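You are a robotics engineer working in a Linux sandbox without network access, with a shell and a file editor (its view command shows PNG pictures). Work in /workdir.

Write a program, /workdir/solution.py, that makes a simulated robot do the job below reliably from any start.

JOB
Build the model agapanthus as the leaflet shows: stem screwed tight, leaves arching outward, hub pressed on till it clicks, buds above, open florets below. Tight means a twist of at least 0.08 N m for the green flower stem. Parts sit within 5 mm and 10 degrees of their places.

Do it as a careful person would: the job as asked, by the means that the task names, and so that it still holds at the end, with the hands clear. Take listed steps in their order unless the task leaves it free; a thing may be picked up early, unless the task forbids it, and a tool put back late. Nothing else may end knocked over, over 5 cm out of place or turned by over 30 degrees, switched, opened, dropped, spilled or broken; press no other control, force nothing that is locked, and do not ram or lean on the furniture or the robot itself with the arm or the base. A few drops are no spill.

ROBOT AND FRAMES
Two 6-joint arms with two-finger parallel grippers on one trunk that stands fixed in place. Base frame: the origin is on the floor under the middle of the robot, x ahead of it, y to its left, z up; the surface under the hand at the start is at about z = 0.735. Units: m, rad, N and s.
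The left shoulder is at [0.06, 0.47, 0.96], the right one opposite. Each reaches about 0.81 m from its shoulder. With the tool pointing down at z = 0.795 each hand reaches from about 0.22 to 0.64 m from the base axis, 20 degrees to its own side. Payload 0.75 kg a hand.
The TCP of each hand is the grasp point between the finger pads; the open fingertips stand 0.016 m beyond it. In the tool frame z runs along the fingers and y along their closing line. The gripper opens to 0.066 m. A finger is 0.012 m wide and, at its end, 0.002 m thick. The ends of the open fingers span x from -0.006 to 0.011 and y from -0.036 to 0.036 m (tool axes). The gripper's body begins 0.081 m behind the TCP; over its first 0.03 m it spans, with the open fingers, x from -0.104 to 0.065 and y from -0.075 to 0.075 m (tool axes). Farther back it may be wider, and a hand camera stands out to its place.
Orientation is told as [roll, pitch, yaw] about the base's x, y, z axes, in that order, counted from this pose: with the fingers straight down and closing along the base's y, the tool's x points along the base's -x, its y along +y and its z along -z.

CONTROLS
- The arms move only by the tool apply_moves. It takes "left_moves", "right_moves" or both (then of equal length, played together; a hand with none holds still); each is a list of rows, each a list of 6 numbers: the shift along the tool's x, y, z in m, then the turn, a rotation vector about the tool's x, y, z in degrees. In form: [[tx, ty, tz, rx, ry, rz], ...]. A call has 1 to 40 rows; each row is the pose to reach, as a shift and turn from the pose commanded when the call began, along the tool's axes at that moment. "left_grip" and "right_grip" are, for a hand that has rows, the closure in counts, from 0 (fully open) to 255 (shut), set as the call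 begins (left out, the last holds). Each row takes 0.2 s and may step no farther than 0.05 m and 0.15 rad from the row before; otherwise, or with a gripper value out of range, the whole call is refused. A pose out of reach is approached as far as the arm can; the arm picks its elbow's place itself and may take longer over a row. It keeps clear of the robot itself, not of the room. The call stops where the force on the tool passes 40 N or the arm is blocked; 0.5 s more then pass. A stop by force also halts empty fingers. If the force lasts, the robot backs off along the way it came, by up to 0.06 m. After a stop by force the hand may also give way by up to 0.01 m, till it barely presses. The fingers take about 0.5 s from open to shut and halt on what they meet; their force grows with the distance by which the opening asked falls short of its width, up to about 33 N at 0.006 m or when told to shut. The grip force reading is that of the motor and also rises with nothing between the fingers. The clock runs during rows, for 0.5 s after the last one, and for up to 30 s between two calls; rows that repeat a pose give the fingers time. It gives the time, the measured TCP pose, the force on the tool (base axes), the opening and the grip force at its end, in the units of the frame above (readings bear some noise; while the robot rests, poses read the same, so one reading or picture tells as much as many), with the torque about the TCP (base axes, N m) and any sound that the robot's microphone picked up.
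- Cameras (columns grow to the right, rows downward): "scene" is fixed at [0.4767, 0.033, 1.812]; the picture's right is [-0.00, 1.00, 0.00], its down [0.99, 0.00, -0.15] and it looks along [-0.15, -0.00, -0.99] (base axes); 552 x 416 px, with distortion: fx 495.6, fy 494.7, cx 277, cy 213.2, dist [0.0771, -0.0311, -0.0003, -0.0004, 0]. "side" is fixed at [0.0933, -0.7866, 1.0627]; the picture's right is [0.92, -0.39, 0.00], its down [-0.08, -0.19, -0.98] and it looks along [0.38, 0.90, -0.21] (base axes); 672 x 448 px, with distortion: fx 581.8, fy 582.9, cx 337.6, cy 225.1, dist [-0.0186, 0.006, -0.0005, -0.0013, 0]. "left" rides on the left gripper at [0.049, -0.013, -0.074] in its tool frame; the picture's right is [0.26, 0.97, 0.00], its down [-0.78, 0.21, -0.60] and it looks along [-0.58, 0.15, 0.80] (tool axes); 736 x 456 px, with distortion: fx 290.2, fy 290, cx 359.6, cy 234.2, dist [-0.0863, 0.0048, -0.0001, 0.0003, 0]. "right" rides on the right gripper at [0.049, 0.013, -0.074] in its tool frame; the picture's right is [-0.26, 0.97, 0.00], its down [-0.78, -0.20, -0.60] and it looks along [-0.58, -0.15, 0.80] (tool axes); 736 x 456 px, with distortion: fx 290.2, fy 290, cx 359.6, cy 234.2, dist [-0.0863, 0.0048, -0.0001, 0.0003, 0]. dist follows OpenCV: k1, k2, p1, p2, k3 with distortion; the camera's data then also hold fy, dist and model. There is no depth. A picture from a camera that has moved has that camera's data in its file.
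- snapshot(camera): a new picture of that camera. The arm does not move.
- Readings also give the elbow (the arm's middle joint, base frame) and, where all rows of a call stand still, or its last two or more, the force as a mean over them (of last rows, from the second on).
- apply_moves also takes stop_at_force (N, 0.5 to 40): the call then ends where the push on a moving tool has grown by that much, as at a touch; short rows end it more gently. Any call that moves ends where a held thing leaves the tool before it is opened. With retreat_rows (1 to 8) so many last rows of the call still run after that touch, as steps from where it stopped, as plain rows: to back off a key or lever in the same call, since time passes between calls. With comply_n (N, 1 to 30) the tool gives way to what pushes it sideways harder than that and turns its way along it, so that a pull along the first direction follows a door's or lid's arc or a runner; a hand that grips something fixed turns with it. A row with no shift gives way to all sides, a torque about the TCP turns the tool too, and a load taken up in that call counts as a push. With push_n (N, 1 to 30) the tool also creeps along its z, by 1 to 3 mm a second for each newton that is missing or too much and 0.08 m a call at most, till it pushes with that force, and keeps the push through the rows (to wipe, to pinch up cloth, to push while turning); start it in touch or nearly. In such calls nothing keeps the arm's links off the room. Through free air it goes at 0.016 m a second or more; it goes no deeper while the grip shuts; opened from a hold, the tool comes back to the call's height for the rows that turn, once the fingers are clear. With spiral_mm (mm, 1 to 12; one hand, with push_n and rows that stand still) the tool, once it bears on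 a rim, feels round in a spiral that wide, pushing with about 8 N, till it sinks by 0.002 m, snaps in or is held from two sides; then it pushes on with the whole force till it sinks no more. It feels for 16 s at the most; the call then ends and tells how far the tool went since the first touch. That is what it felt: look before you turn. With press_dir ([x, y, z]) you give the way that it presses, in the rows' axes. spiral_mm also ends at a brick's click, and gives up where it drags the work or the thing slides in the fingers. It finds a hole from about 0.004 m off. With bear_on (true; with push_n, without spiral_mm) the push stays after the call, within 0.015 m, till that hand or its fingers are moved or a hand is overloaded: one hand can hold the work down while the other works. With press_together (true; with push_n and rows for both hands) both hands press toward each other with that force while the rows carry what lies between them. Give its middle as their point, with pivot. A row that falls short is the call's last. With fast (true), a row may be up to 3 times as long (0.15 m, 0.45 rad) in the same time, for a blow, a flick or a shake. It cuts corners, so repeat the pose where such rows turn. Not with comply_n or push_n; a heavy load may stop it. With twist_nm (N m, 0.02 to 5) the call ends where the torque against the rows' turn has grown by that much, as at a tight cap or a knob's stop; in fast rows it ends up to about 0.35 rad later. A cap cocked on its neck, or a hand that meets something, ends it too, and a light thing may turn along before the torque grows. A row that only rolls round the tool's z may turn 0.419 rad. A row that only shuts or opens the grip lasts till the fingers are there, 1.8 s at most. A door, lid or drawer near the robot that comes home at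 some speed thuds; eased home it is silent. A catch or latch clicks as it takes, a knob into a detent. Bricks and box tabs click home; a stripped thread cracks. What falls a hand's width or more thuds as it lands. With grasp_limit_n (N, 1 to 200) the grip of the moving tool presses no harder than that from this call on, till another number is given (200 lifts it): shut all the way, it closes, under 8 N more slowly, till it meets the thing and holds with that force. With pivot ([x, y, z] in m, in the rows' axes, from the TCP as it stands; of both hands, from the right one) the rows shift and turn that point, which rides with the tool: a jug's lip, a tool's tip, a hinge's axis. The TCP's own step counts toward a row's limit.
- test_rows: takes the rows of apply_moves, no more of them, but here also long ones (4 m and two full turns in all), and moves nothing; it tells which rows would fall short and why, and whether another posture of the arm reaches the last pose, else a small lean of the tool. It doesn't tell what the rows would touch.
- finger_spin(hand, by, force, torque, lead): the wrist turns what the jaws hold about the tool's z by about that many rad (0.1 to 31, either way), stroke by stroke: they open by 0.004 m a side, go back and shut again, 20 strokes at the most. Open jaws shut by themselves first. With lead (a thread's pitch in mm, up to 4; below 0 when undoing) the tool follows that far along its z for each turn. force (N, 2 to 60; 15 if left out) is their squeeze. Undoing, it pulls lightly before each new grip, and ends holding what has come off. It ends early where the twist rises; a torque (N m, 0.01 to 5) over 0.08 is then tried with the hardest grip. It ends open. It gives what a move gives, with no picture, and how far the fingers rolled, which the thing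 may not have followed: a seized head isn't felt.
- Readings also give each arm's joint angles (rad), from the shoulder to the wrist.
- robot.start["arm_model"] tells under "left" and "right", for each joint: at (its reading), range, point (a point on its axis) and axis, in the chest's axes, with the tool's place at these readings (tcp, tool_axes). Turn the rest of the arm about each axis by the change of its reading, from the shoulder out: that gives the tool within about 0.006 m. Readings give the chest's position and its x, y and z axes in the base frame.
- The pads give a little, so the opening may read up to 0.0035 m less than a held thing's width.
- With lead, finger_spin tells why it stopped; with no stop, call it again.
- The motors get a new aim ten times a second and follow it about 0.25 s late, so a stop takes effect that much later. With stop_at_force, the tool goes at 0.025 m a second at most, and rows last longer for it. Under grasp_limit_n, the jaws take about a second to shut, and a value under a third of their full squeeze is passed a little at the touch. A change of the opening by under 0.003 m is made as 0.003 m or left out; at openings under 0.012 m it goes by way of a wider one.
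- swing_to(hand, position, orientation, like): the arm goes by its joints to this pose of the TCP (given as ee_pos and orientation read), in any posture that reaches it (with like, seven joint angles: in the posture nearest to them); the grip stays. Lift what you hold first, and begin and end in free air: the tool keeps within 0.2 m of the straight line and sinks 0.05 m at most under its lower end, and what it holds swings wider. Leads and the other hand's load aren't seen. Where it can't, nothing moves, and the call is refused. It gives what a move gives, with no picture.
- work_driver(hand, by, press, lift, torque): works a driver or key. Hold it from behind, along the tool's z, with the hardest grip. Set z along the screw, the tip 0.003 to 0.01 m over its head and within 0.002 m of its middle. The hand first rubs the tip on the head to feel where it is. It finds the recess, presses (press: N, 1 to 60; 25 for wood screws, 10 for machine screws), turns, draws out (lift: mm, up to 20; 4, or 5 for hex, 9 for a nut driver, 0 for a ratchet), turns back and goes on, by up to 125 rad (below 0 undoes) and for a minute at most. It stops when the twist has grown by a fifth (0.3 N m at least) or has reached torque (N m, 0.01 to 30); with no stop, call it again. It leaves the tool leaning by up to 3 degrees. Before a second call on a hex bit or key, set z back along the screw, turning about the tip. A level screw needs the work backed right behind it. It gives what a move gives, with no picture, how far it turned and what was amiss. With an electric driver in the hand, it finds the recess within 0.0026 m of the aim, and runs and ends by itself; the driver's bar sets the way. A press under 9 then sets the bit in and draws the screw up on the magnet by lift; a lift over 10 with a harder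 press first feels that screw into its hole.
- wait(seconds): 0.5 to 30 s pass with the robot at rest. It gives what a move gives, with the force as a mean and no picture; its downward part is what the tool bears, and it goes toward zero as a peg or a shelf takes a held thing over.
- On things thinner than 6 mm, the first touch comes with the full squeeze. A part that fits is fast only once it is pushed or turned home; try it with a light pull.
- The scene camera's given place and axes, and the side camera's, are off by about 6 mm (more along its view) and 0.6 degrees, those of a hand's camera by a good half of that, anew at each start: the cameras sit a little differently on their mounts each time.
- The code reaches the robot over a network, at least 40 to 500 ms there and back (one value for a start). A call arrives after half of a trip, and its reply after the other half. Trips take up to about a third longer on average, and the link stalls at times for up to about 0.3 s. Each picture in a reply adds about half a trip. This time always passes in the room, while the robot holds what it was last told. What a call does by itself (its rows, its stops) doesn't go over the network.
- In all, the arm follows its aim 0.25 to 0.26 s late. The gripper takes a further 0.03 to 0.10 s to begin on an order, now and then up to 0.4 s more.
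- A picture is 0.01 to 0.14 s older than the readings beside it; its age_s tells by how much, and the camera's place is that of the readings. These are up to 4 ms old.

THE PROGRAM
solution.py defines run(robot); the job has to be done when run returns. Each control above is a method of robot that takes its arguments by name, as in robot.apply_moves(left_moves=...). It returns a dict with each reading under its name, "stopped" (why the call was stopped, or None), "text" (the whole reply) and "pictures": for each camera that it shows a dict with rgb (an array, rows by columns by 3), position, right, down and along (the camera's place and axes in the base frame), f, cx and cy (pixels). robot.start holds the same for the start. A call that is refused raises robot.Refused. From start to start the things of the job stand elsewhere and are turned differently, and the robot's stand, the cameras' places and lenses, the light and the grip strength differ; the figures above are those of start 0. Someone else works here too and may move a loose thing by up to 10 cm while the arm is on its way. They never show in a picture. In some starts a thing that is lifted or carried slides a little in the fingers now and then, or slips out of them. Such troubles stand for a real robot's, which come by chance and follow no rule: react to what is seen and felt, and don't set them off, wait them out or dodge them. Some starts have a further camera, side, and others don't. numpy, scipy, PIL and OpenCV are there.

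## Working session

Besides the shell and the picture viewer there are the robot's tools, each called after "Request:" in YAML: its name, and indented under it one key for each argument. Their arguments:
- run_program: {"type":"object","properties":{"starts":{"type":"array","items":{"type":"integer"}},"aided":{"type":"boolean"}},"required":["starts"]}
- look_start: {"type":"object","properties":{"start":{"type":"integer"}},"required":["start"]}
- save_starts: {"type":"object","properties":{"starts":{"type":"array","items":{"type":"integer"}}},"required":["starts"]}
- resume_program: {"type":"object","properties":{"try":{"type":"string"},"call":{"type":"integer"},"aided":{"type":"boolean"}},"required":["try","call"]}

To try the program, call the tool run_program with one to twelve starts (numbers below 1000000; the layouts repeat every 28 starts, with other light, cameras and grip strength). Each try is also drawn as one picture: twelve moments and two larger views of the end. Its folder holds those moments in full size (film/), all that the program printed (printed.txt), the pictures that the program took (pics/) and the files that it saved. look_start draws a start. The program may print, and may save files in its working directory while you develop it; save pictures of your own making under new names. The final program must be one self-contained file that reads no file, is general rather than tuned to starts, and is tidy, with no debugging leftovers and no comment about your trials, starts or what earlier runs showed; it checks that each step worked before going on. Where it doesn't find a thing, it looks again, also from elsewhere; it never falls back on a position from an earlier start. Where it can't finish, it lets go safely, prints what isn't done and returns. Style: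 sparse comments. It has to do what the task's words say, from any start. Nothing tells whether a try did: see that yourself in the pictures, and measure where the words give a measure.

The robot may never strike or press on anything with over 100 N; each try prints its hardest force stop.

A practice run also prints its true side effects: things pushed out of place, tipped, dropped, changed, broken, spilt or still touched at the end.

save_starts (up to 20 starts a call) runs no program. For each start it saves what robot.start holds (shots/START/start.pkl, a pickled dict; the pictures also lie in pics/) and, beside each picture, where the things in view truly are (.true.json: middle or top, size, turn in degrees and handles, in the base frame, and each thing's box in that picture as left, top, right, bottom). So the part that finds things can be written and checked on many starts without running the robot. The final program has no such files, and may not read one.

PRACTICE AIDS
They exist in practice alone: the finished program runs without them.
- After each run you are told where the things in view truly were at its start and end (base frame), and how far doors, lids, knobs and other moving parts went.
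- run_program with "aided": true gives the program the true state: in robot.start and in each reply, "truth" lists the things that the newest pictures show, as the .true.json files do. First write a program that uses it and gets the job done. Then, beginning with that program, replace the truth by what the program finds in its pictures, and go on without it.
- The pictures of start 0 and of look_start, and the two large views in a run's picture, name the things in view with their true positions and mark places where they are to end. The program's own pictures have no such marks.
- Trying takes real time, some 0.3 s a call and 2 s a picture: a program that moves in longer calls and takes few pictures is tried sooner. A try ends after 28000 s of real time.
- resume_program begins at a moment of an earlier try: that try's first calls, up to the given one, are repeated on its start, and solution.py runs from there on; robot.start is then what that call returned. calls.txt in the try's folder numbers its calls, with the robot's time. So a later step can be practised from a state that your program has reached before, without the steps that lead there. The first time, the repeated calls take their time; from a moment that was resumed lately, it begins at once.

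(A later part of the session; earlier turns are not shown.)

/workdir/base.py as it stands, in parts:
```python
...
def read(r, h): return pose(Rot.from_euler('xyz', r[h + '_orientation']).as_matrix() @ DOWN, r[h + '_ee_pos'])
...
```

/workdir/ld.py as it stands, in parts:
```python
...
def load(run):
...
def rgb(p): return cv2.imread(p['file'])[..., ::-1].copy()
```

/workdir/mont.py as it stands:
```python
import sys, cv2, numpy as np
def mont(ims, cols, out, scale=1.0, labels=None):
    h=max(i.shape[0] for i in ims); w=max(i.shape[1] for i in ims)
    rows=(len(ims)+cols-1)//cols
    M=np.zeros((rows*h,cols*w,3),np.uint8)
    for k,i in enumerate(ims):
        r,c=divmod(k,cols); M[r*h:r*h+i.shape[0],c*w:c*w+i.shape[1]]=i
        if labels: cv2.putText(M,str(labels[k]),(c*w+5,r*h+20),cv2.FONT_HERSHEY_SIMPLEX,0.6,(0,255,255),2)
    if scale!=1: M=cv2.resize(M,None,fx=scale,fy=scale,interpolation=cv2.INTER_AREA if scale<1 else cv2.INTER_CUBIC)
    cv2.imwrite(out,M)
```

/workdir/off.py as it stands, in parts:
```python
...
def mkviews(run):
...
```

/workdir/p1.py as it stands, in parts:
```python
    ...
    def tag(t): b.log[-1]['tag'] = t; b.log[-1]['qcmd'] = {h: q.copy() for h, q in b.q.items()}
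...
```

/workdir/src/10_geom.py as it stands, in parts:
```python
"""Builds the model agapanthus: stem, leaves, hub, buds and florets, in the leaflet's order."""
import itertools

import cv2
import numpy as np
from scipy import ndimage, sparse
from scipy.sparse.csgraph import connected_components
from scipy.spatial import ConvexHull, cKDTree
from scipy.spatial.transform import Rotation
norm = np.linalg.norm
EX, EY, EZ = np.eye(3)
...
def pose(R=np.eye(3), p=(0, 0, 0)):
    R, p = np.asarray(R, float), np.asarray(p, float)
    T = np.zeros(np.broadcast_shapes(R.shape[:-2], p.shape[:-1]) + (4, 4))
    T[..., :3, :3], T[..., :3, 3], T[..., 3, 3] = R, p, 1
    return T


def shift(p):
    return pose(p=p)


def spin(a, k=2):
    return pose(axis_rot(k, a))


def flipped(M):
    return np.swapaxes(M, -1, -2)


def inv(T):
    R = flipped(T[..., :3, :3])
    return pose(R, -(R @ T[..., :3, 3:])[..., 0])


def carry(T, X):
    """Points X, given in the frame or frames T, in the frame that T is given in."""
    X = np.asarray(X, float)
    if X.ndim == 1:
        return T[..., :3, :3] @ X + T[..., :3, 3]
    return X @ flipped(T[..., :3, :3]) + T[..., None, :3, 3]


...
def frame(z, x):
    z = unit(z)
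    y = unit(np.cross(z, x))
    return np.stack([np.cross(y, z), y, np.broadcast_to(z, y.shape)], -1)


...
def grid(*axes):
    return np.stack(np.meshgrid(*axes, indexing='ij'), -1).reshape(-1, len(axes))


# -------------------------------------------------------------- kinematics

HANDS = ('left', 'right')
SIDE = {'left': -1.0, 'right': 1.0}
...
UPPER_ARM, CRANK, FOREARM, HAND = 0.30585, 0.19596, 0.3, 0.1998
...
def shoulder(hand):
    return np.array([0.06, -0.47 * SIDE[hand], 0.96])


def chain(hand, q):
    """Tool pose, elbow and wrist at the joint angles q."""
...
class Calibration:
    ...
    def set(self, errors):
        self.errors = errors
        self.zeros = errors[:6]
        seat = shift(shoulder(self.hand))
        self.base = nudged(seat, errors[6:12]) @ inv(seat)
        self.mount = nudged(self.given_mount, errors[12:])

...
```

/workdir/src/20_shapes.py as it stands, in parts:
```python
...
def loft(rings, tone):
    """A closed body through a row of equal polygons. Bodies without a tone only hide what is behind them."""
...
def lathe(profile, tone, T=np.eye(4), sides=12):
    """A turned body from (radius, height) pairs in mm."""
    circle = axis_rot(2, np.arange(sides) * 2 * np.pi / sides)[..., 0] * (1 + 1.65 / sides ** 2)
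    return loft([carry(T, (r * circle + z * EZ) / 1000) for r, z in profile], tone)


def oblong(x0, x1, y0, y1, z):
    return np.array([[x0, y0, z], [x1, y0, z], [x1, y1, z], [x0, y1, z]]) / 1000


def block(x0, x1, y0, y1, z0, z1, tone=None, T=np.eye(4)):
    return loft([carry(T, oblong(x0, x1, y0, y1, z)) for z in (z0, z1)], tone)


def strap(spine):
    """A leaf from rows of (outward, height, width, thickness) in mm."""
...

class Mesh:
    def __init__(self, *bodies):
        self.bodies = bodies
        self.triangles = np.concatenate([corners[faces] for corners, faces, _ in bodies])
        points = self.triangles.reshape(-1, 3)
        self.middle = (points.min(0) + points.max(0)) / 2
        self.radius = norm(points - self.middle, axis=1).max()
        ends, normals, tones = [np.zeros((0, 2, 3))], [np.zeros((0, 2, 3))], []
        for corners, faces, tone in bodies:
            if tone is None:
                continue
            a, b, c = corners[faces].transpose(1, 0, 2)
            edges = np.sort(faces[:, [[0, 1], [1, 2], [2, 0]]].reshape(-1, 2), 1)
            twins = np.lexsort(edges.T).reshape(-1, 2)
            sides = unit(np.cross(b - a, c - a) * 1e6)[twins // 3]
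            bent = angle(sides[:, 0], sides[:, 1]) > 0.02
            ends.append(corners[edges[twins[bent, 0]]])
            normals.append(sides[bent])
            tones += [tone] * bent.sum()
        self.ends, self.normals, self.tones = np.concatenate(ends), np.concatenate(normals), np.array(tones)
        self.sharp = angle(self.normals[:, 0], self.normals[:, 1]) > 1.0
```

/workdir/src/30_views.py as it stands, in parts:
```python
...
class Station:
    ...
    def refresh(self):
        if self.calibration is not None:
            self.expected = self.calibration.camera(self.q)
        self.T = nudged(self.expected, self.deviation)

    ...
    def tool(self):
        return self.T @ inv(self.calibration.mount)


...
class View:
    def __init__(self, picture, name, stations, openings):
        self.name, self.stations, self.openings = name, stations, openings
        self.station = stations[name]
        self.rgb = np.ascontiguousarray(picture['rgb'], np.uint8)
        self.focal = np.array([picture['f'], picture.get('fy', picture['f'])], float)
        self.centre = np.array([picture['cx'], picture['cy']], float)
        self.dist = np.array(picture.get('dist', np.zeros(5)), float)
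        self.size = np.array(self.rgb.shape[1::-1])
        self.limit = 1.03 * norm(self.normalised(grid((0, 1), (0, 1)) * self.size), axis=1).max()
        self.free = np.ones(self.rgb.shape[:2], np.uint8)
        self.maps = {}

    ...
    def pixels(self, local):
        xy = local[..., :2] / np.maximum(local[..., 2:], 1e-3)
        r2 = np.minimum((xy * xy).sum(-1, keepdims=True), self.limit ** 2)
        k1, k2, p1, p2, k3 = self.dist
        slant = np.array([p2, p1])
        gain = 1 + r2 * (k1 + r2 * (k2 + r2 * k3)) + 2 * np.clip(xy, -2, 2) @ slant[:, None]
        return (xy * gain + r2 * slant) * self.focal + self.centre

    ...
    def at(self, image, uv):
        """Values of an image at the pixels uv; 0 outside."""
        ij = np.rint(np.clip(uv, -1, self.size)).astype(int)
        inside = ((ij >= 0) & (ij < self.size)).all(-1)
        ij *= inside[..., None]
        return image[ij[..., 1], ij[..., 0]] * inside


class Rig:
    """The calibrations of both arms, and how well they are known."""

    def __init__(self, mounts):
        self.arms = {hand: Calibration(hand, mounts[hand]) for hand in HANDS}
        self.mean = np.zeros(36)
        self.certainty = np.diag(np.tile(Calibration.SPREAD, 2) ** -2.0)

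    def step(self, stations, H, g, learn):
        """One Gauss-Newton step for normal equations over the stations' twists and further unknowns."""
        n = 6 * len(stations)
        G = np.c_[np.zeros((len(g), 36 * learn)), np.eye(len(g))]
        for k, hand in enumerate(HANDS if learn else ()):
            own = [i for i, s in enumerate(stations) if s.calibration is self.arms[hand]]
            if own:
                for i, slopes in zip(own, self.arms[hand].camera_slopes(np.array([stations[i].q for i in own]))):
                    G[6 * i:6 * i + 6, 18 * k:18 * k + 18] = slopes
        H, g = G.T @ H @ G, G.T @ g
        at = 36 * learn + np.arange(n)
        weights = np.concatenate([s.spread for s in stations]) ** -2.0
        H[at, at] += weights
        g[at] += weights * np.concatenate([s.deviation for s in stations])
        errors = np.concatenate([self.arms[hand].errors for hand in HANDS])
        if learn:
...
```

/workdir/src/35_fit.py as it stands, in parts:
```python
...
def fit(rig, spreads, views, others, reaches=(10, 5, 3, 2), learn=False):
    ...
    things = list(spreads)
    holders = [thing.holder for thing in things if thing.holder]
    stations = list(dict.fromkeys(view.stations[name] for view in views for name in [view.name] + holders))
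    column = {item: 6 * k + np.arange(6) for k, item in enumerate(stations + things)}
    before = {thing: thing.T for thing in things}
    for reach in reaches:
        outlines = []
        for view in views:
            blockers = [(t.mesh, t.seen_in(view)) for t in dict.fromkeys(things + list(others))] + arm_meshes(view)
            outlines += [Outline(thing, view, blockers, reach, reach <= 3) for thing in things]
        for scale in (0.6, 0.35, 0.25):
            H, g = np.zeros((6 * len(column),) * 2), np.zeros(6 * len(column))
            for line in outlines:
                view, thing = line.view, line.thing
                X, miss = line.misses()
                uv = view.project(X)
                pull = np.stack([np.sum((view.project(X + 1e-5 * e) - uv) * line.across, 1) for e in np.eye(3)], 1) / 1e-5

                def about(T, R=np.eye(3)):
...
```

View /workdir/v/a.png

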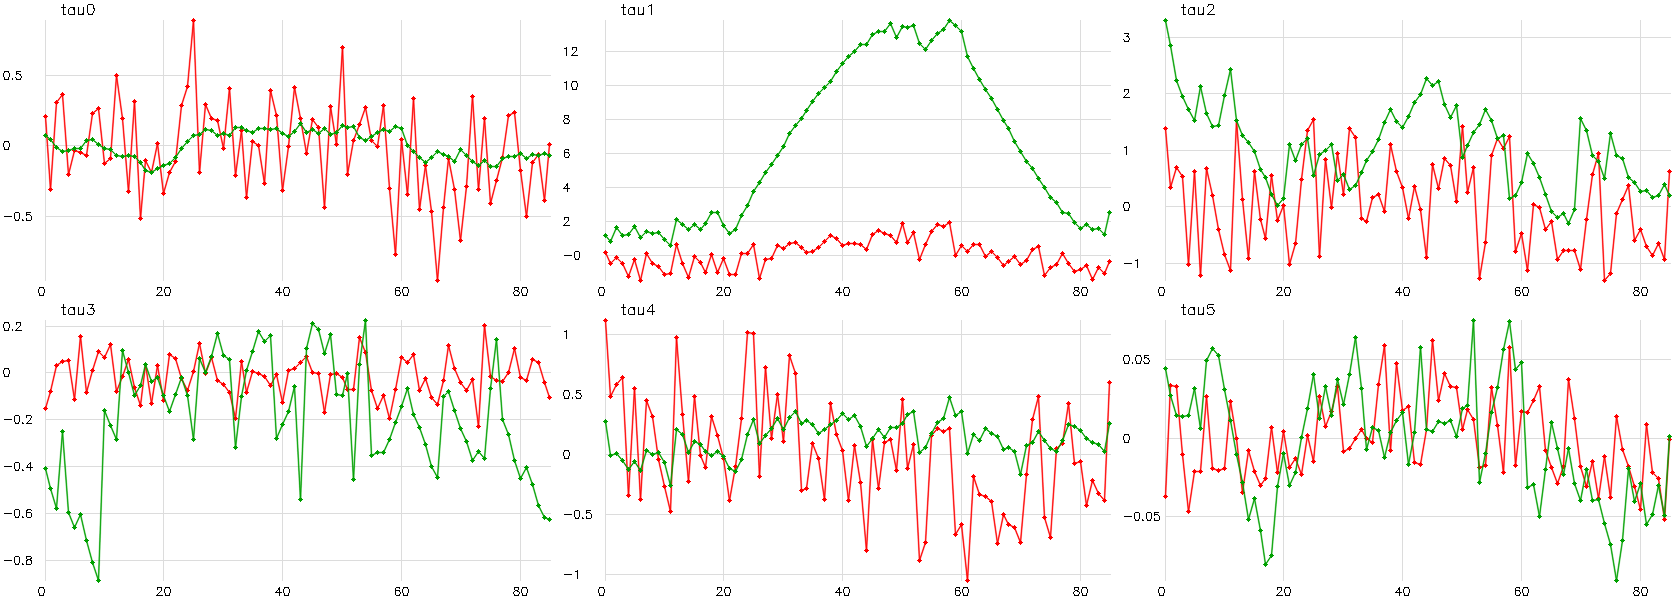

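```bash
cd /workdir; python - <<'E'
s=open('src/10_geom.py').read()
s=s.replace("import itertools\n","import itertools\nfrom functools import cached_property\n")
s=s.replace("import connected_components","import connected_components, dijkstra").replace("import ConvexHull, cKDTree","import ConvexHull, cKDTree")
open('src/10_geom.py','w').write(s)
s=open('src/20_shapes.py').read()
s=s.replace("class Mesh:\n    def __init__(self, *bodies):\n        self.bodies = bodies\n","""def packed(corners, largest=0.016):
    \"\"\"Balls (x, y, z, radius) that fill a loft of quadrangles.\"\"\"
    balls = []
    for cell in itertools.pairwise(corners.reshape(-1, 4, 3)[:, [[0, 1], [3, 2]]]):
        cell = np.array(cell)
        sizes = np.array([norm(np.diff(cell, axis=k), axis=-1).mean() for k in range(3)])
        counts = np.maximum(np.rint(sizes / np.clip(sizes.min(), 0.004, largest)), 1)
        share = grid(*[(np.arange(n) + 0.5) / n for n in counts])
        centres = np.einsum('ni,nj,nk,ijkd->nd', *np.stack([1 - share.T, share.T], -1), cell)
        balls.append(np.c_[centres, np.full(len(centres), 0.39 * norm(sizes / counts))])
    return np.concatenate(balls)


class Mesh:
    def __init__(self, *bodies, grain=0.003):
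        self.bodies, self.grain = bodies, grain
""")
s+='''
    @cached_property
    def skins(self):
        """For each body, points about one grain apart all over it."""
        skins = []
        for corners, faces, _ in self.bodies:
            points = [corners]
            for triangle in corners[faces]:
                a, b, c = np.roll(triangle, -norm(triangle[[1, 2, 0]] - triangle[[2, 0, 1]], axis=1).argmax(), 0)
                share = grid(*[np.linspace(0, 1, 2 + int(1.2 * norm(end - a) / self.grain)) for end in (b, c)])
                points.append(a + share[share.sum(1) <= 1] @ [b - a, c - a])
            points = np.concatenate(points)
            skins.append(points[np.unique(np.rint(points / self.grain) @ [1, 1e3, 1e6], return_index=True)[1]])
        return skins

    @cached_property
    def skin(self):
        return np.concatenate(self.skins)

    @cached_property
    def probes(self):
        """Well spread points just under the surface, by tone."""
        probes = {}
        for tone in ('green', 'blue'):
            skins = [skin for skin, body in zip(self.skins, self.bodies) if body[2] == tone]
            if skins:
                skin = np.concatenate(skins)
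                chosen = skin[spread_out(skin, int(np.clip(len(skin) / 8, 14, 40)))]
                probes[tone] = (chosen + skin[cKDTree(skin).query(chosen, 10)[1]].mean(1)) / 2
        return probes
'''
open('src/20_shapes.py','w').write(s)
s=open('src/10_geom.py').read()
s=s.replace('''

# -------------------------------------------------------------- kinematics''','''

def spread_out(points, count):
    """Numbers of points that lie far apart, beginning with the first."""
    chosen, distance = [0], np.inf
    while len(chosen) < min(count, len(points)):
        distance = np.minimum(distance, norm(points - points[chosen[-1]], axis=1))
        chosen.append(distance.argmax())
    return chosen


# -------------------------------------------------------------- kinematics''')
open('src/10_geom.py','w').write(s)
import numpy as np
p=np.array([2.85, 15.0, 20.86, 18.45, 20.5, 20.75, 20.78, 19.5, 18.0, 1.05, 15.28, 32.48, 55.6, 79.19, 103.9, 18.03, 20.02, 20.02, 18.1, 13.14, 2.5, 1.72])
an=np.radians(p[9:15]); print(np.c_[np.cumsum(p[3:9]*np.sin(an)),p[2]+np.cumsum(p[3:9]*np.cos(an)),p[15:21]].round(1).tolist())
E
cat > src/25_parts.py <<'E'


# ------------------------------------------------------- the kit and the robot

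class Kind:
    """A sort of thing. Its origin is the middle of its foot, and z points up its axis."""

    def __init__(self, name, *bodies, grain=0.003, round=False, centre=None):
        self.name, self.round = name, round
        self.mesh = Mesh(*bodies, grain=grain)
        self.centre = self.mesh.middle if centre is None else np.array(centre) / 1000

    @cached_property
    def rests(self):
        """Poses in which it could lie on the plane z = 0."""
        faces = np.unique(ConvexHull(self.mesh.triangles.reshape(-1, 3)).equations.round(4), axis=0)
        height = -(faces[:, :3] @ self.centre + faces[:, 3])
        below = self.centre + height[:, None] * faces[:, :3]
        faces = faces[(below @ faces[:, :3].T + faces[:, 3]).max(1) < 0.001]
        return pose(flipped(frame(-faces[:, :3], [0.9, 0.3, 0.2])), -faces[:, 3:] * EZ)


class Thing:
    """A thing with its pose: in the room, or in the tool frame of the hand that holds it."""

    def __init__(self, kind, T, holder=None):
        self.kind, self.mesh, self.T, self.holder = kind, kind.mesh, T, holder
        self.doubt = None

    def seen_in(self, view):
        return view.stations[self.holder].tool @ self.T if self.holder else self.T

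    @property
    def centre(self):
        return carry(self.T, self.kind.centre)


def socket(tilt, turn):
    return shift(0.0275 * EZ) @ spin(np.radians(turn)) @ spin(np.radians(tilt), 1)


BUD_TUBES = [socket(0, 0)] + [socket(32, 36 + 72 * k) for k in range(5)]
FLORET_TUBES = [socket(62, 72 * k) for k in range(5)]
SLOTS = [spin(k * np.pi / 2) @ shift([0.032, 0, 0.0394]) for k in range(4)]
BOARD_HOLES = shift(np.delete(grid((-70, 0, 70), (-97.5, -32.5, 32.5, 97.5), (4,)), 8, 0) / 1000)
RACK_SLOTS = shift(grid((-75, -25, 25, 75), (0,), (3.7,)) / 1000) @ spin(-np.pi / 2)
RACK_PEGS = shift(grid((55, -55), (58,), (3.8,)) / 1000)
LEAN = np.radians(15)

BENCH = Kind('bench', block(-350, 145, -484, 484, -20, 0, 'grey'), block(0, 4, -210, 210, 0, 300, 'grey', spin(LEAN, 1)),
             block(160, 162, -600, 600, 0, 480), block(15, 160, -560, 560, 485, 700), grain=0.012)
BOARD = Kind('bud board', block(-95, 95, -125, 125, 0, 24.6, 'wood'), grain=0.005)
RACK = Kind('leaf rack', block(-100, 100, -89.3, 15.4, 0, 23, 'wood'), block(-100, 100, 14.4, 85, 0, 3.5, 'wood'),
            *[lathe([(2.8, 0), (2.8, 10)], None, peg, 6) for peg in RACK_PEGS], grain=0.005)
PLINTH = Kind('plinth', block(-55, 55, -55, 55, 0, 23.3, 'grey'), block(-50, 50, -50, 50, 23.3, 39.4, 'grey'),
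              lathe([(2.94, 38.4), (2.94, 49.1), (1.94, 51.6)], 'grey'),
              *[block(-1.95, 1.95, -7.6, 7.6, 0, 0.01, 'hole', slot) for slot in SLOTS], grain=0.004)
STEM = Kind('stem', lathe([(12.4, 0), (12.4, 13.4)], 'green'), lathe([(6.6, 12.4), (6.6, 134.5)], 'green', sides=16),
            lathe([(3.9, 133.5), (3.9, 142.4), (2.5, 145.2)], 'green'), round=True, centre=(0, 0, 58))
LEAF = Kind('leaf', strap([(0, 0, 14, 2.85), (0, 20.9, 15, 2.85), (0.3, 39.3, 18, 2.7), (5.7, 59.1, 20, 2.5),
                           (16.9, 76.6, 20, 2.3), (34, 88.3, 18.1, 2.1), (53.2, 92, 13.1, 1.9), (70.7, 87.7, 2.5, 1.7)]),
            centre=(13, 0, 53))
HUB = Kind('hub', lathe([(7.3, 0), (7.3, 22.5)], 'green'),
           lathe([(13 * np.sin(a), 27.5 - 13 * np.cos(a)) for a in np.linspace(0.4, 2.2, 6)], 'green', sides=16),
           *[lathe([(4.6, 9), (4.6, 27), (3.7, 27), (2.5, 22), (0.1, 15)], 'green', T) for T in BUD_TUBES + FLORET_TUBES],
           centre=(0, 0, 31))
BUD = Kind('bud', lathe([(1.4, 0), (2.2, 2.5), (2.2, 40.6)], 'green'),
           lathe([(2.27, 37.6), (3.5, 44), (5.7, 52), (6.8, 60), (6.9, 67), (5.5, 73), (2.85, 76.5), (1.2, 77.5)], 'blue'),
           round=True, centre=(0, 0, 55))
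FLORET = Kind('floret', lathe([(1.4, 0), (2.25, 2.5), (2.25, 39.8)], 'green'),
              lathe([(2.1, 37.8), (3.5, 40.8), (5.6, 46), (6.2, 53), (6.2, 60)], 'blue'),
              lathe([(7.5, 59), (11, 68), (18, 75)], None), round=True, centre=(0, 0, 48))


def finger(*rings, tone=None, side=1, opening=0.0):
    return loft([(oblong(*ring) + EY * opening / 2) * [1, side, 1] for ring in rings], tone)


TIP, KNUCKLE = np.array([-1.45, 8.5, -0.1, 1.55, 15.2]), np.array([-19.2, 17.9, 4.9, 23.3, -33])
FINGER_ROOT = ((-20, 19, 4, 24, -31), (-24, 23, 4.5, 29, -37), (-28, 27, 5, 30, -47), (-24, 24, 6, 31, -75))
FINGERS = {side: Mesh(finger(TIP + [-1, 1, -0.2, 1, 1], *FINGER_ROOT, side=side), grain=0.005) for side in (1, -1)}
PALM = Mesh(block(-36, 29, -78, 78, -100, -76), block(29, 63, -27, 27, -90, -76), block(-114, -40, -25, 25, -135, -96),
            block(-40, 22, -27, 27, -132, -100), grain=0.008)
LINKS = [Mesh(block(-a, a, -a, a, -20, 1000 * length + b), grain=0.012)
         for a, b, length in ((36, 30, UPPER_ARM), (28, 20, FOREARM), (27, -130, HAND))]
FINGER_BALLS = packed(finger(*[TIP + share * (KNUCKLE - TIP) for share in (0, 0.08, 0.18, 0.32, 0.5, 0.72, 1)],
                             *FINGER_ROOT[2:])[0])
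PALM_BALLS = np.concatenate([packed(body[0], 0.02) for body in PALM.bodies])


def arm_meshes(hand, q, tool, opening):
    """The (mesh, pose) pairs of an arm, fingers first."""
    joints = np.array([shoulder(hand), *chain(hand, q)[1:], tool[:3, 3]])
    links = pose(frame(np.diff(joints, axis=0), [0.01, 0.02, 1]), joints[:3])
    return [(mesh, tool @ shift(side * EY * opening / 2)) for side, mesh in FINGERS.items()] + [(PALM, tool), *zip(LINKS, links)]


def hand_balls(opening):
    one = FINGER_BALLS + [0, opening / 2, 0, 0]
    return np.r_[one, one * [1, -1, 1, 1], PALM_BALLS, grid((0,), (0,), (-0.15, -0.175, -0.2), (0.037,))]
E
python - <<'E'
import re
s=open('/workdir/src/30_views.py').read()
s=s.replace("        self.free = np.ones(self.rgb.shape[:2], np.uint8)\n","")
s=s.replace('''        return image[ij[..., 1], ij[..., 0]] * inside
''','''        return image[ij[..., 1], ij[..., 0]] * inside

    def shade(self, clouds, margin=2):
        """A mask of the pixels that the convex hulls of the clouds of points cover."""
        mask = np.zeros(self.rgb.shape[:2], np.uint8)
        for cloud in clouds:
            local = carry(inv(self.T), cloud)
            uv = np.clip(self.pixels(local[local[:, 2] > 0.004]), -5000, 5000)
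            if len(uv) > 2:
                cv2.fillConvexPoly(mask, cv2.convexHull(np.rint(uv).astype(np.int32)), 1)
        return cv2.dilate(mask, np.ones((2 * margin + 1,) * 2))

    @cached_property
    def robot(self):
        """The parts of the robot that may be in the way."""
        parts = []
        for hand in HANDS:
            station = self.stations[hand]
            meshes = arm_meshes(hand, station.q + station.calibration.zeros, station.tool, self.openings[hand])
            parts += [(mesh, station, inv(station.T) @ T) for mesh, T in meshes[:2 if hand == self.name else None]]
        return parts

    @cached_property
    def free(self):
        return 1 - self.shade([carry(station.T @ T, mesh.skin) for mesh, station, T in self.robot])
''')
open('/workdir/src/30_views.py','w').write(s)
s=open('/workdir/src/35_fit.py').read()
s=s.replace("""            blockers = [(t.mesh, t.seen_in(view)) for t in dict.fromkeys(things + list(others))] + arm_meshes(view)
""","""            blockers = [(t.mesh, t.seen_in(view)) for t in dict.fromkeys(things + list(others))]
            blockers += [(mesh, station.T @ T) for mesh, station, T in view.robot]
""")
open('/workdir/src/35_fit.py','w').write(s)
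E
cat > t13.py <<'E'
from off import *
t=time.time()
for k in (BENCH,BOARD,RACK,PLINTH,STEM,LEAF,HUB,BUD,FLORET): print(k.name,len(k.mesh.triangles),len(k.mesh.skin),{a:len(b) for a,b in k.mesh.probes.items()},len(k.rests),np.unique(np.degrees(np.arccos(k.rests[:,2,2])).round(0)))
print(time.time()-t,len(hand_balls(0.02)),FINGER_BALLS[:12]*1e3)
L,rig,V=mkviews('005_start13')
for h,e in zip(HANDS,pickle.load(open('cal13.pkl','rb'))[0].reshape(2,18)): rig.arms[h].set(e)
for v in V:
    for s in v.stations.values(): s.refresh()
J=[v for v in V if v.tag.endswith('jaws')]; G=[v for v in V if v.tag.endswith('gripper')]
ims=[]
for v in [J[1],G[0],G[2],G[5],G[7],G[10]]+[v for v in V if v.name not in HANDS][:2]:
    im=(255*(v.rgb[...,::-1]/255.)**0.5).astype(np.uint8).copy(); cv2.drawContours(im,cv2.findContours(1-v.free,cv2.RETR_LIST,1)[0],-1,(0,0,255)); ims.append(im[:456,:736])
mont(ims,2,'v/a.png',0.9)
E
python t13.py
```

```text
[[0.3, 39.3, 18.0], [5.7, 59.1, 20.0], [16.9, 76.6, 20.0], [34.0, 88.3, 18.1], [53.2, 92.0, 13.1], [70.7, 87.7, 2.5]]
bench 48 22734 {} 3 [  0.  90. 118.]
bud board 12 4682 {} 6 [  0.  90. 180.]
leaf rack 64 3546 {} 5 [  0.  90. 180.]
plinth 140 3814 {} 22 [  0.  90. 166. 168. 170. 180.]
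stem 172 938 {'green': 40} 30 [  0.  93. 180.]
leaf 60 482 {'green': 40} 21 [ 52.  85.  87.  90. 106. 123.]
hub 1508 1390 {'green': 40} 149 [  0.  62.  63.  64.  65.  67.  68. 104. 116. 118. 121. 124. 131. 132. 137. 138. 140. 148. 157. 160. 161. 162. 163. 164. 180.]
bud 256 232 {'green': 14, 'blue': 21} 26 [  0.  86.  89. 180.]
floret 252 474 {'green': 14, 'blue': 14} 14 [  0.  78. 180.]
0.15299439430236816 129 [[ -0.3207   1.26    13.272    2.3605]
 [  3.358    1.26    13.272    2.3605]
 [  7.0367   1.26    13.272    2.3605]
 [ -1.5109   2.4637   8.934    3.0837]
 [  2.9823   2.4638   8.934    3.0837]
 [  7.4754   2.4637   8.934    3.0837]
 [ -3.0979   4.0688   3.15     4.2626]
 [  2.4812   4.0687   3.15     4.2626]
 [  8.0604   4.0688   3.15     4.2626]
 [ -3.4571   6.2088  -4.562    6.448 ]
 [  7.0836   6.2088  -4.562    6.448 ]
 [ -5.6496   8.8837 -14.202    8.2781]]
```

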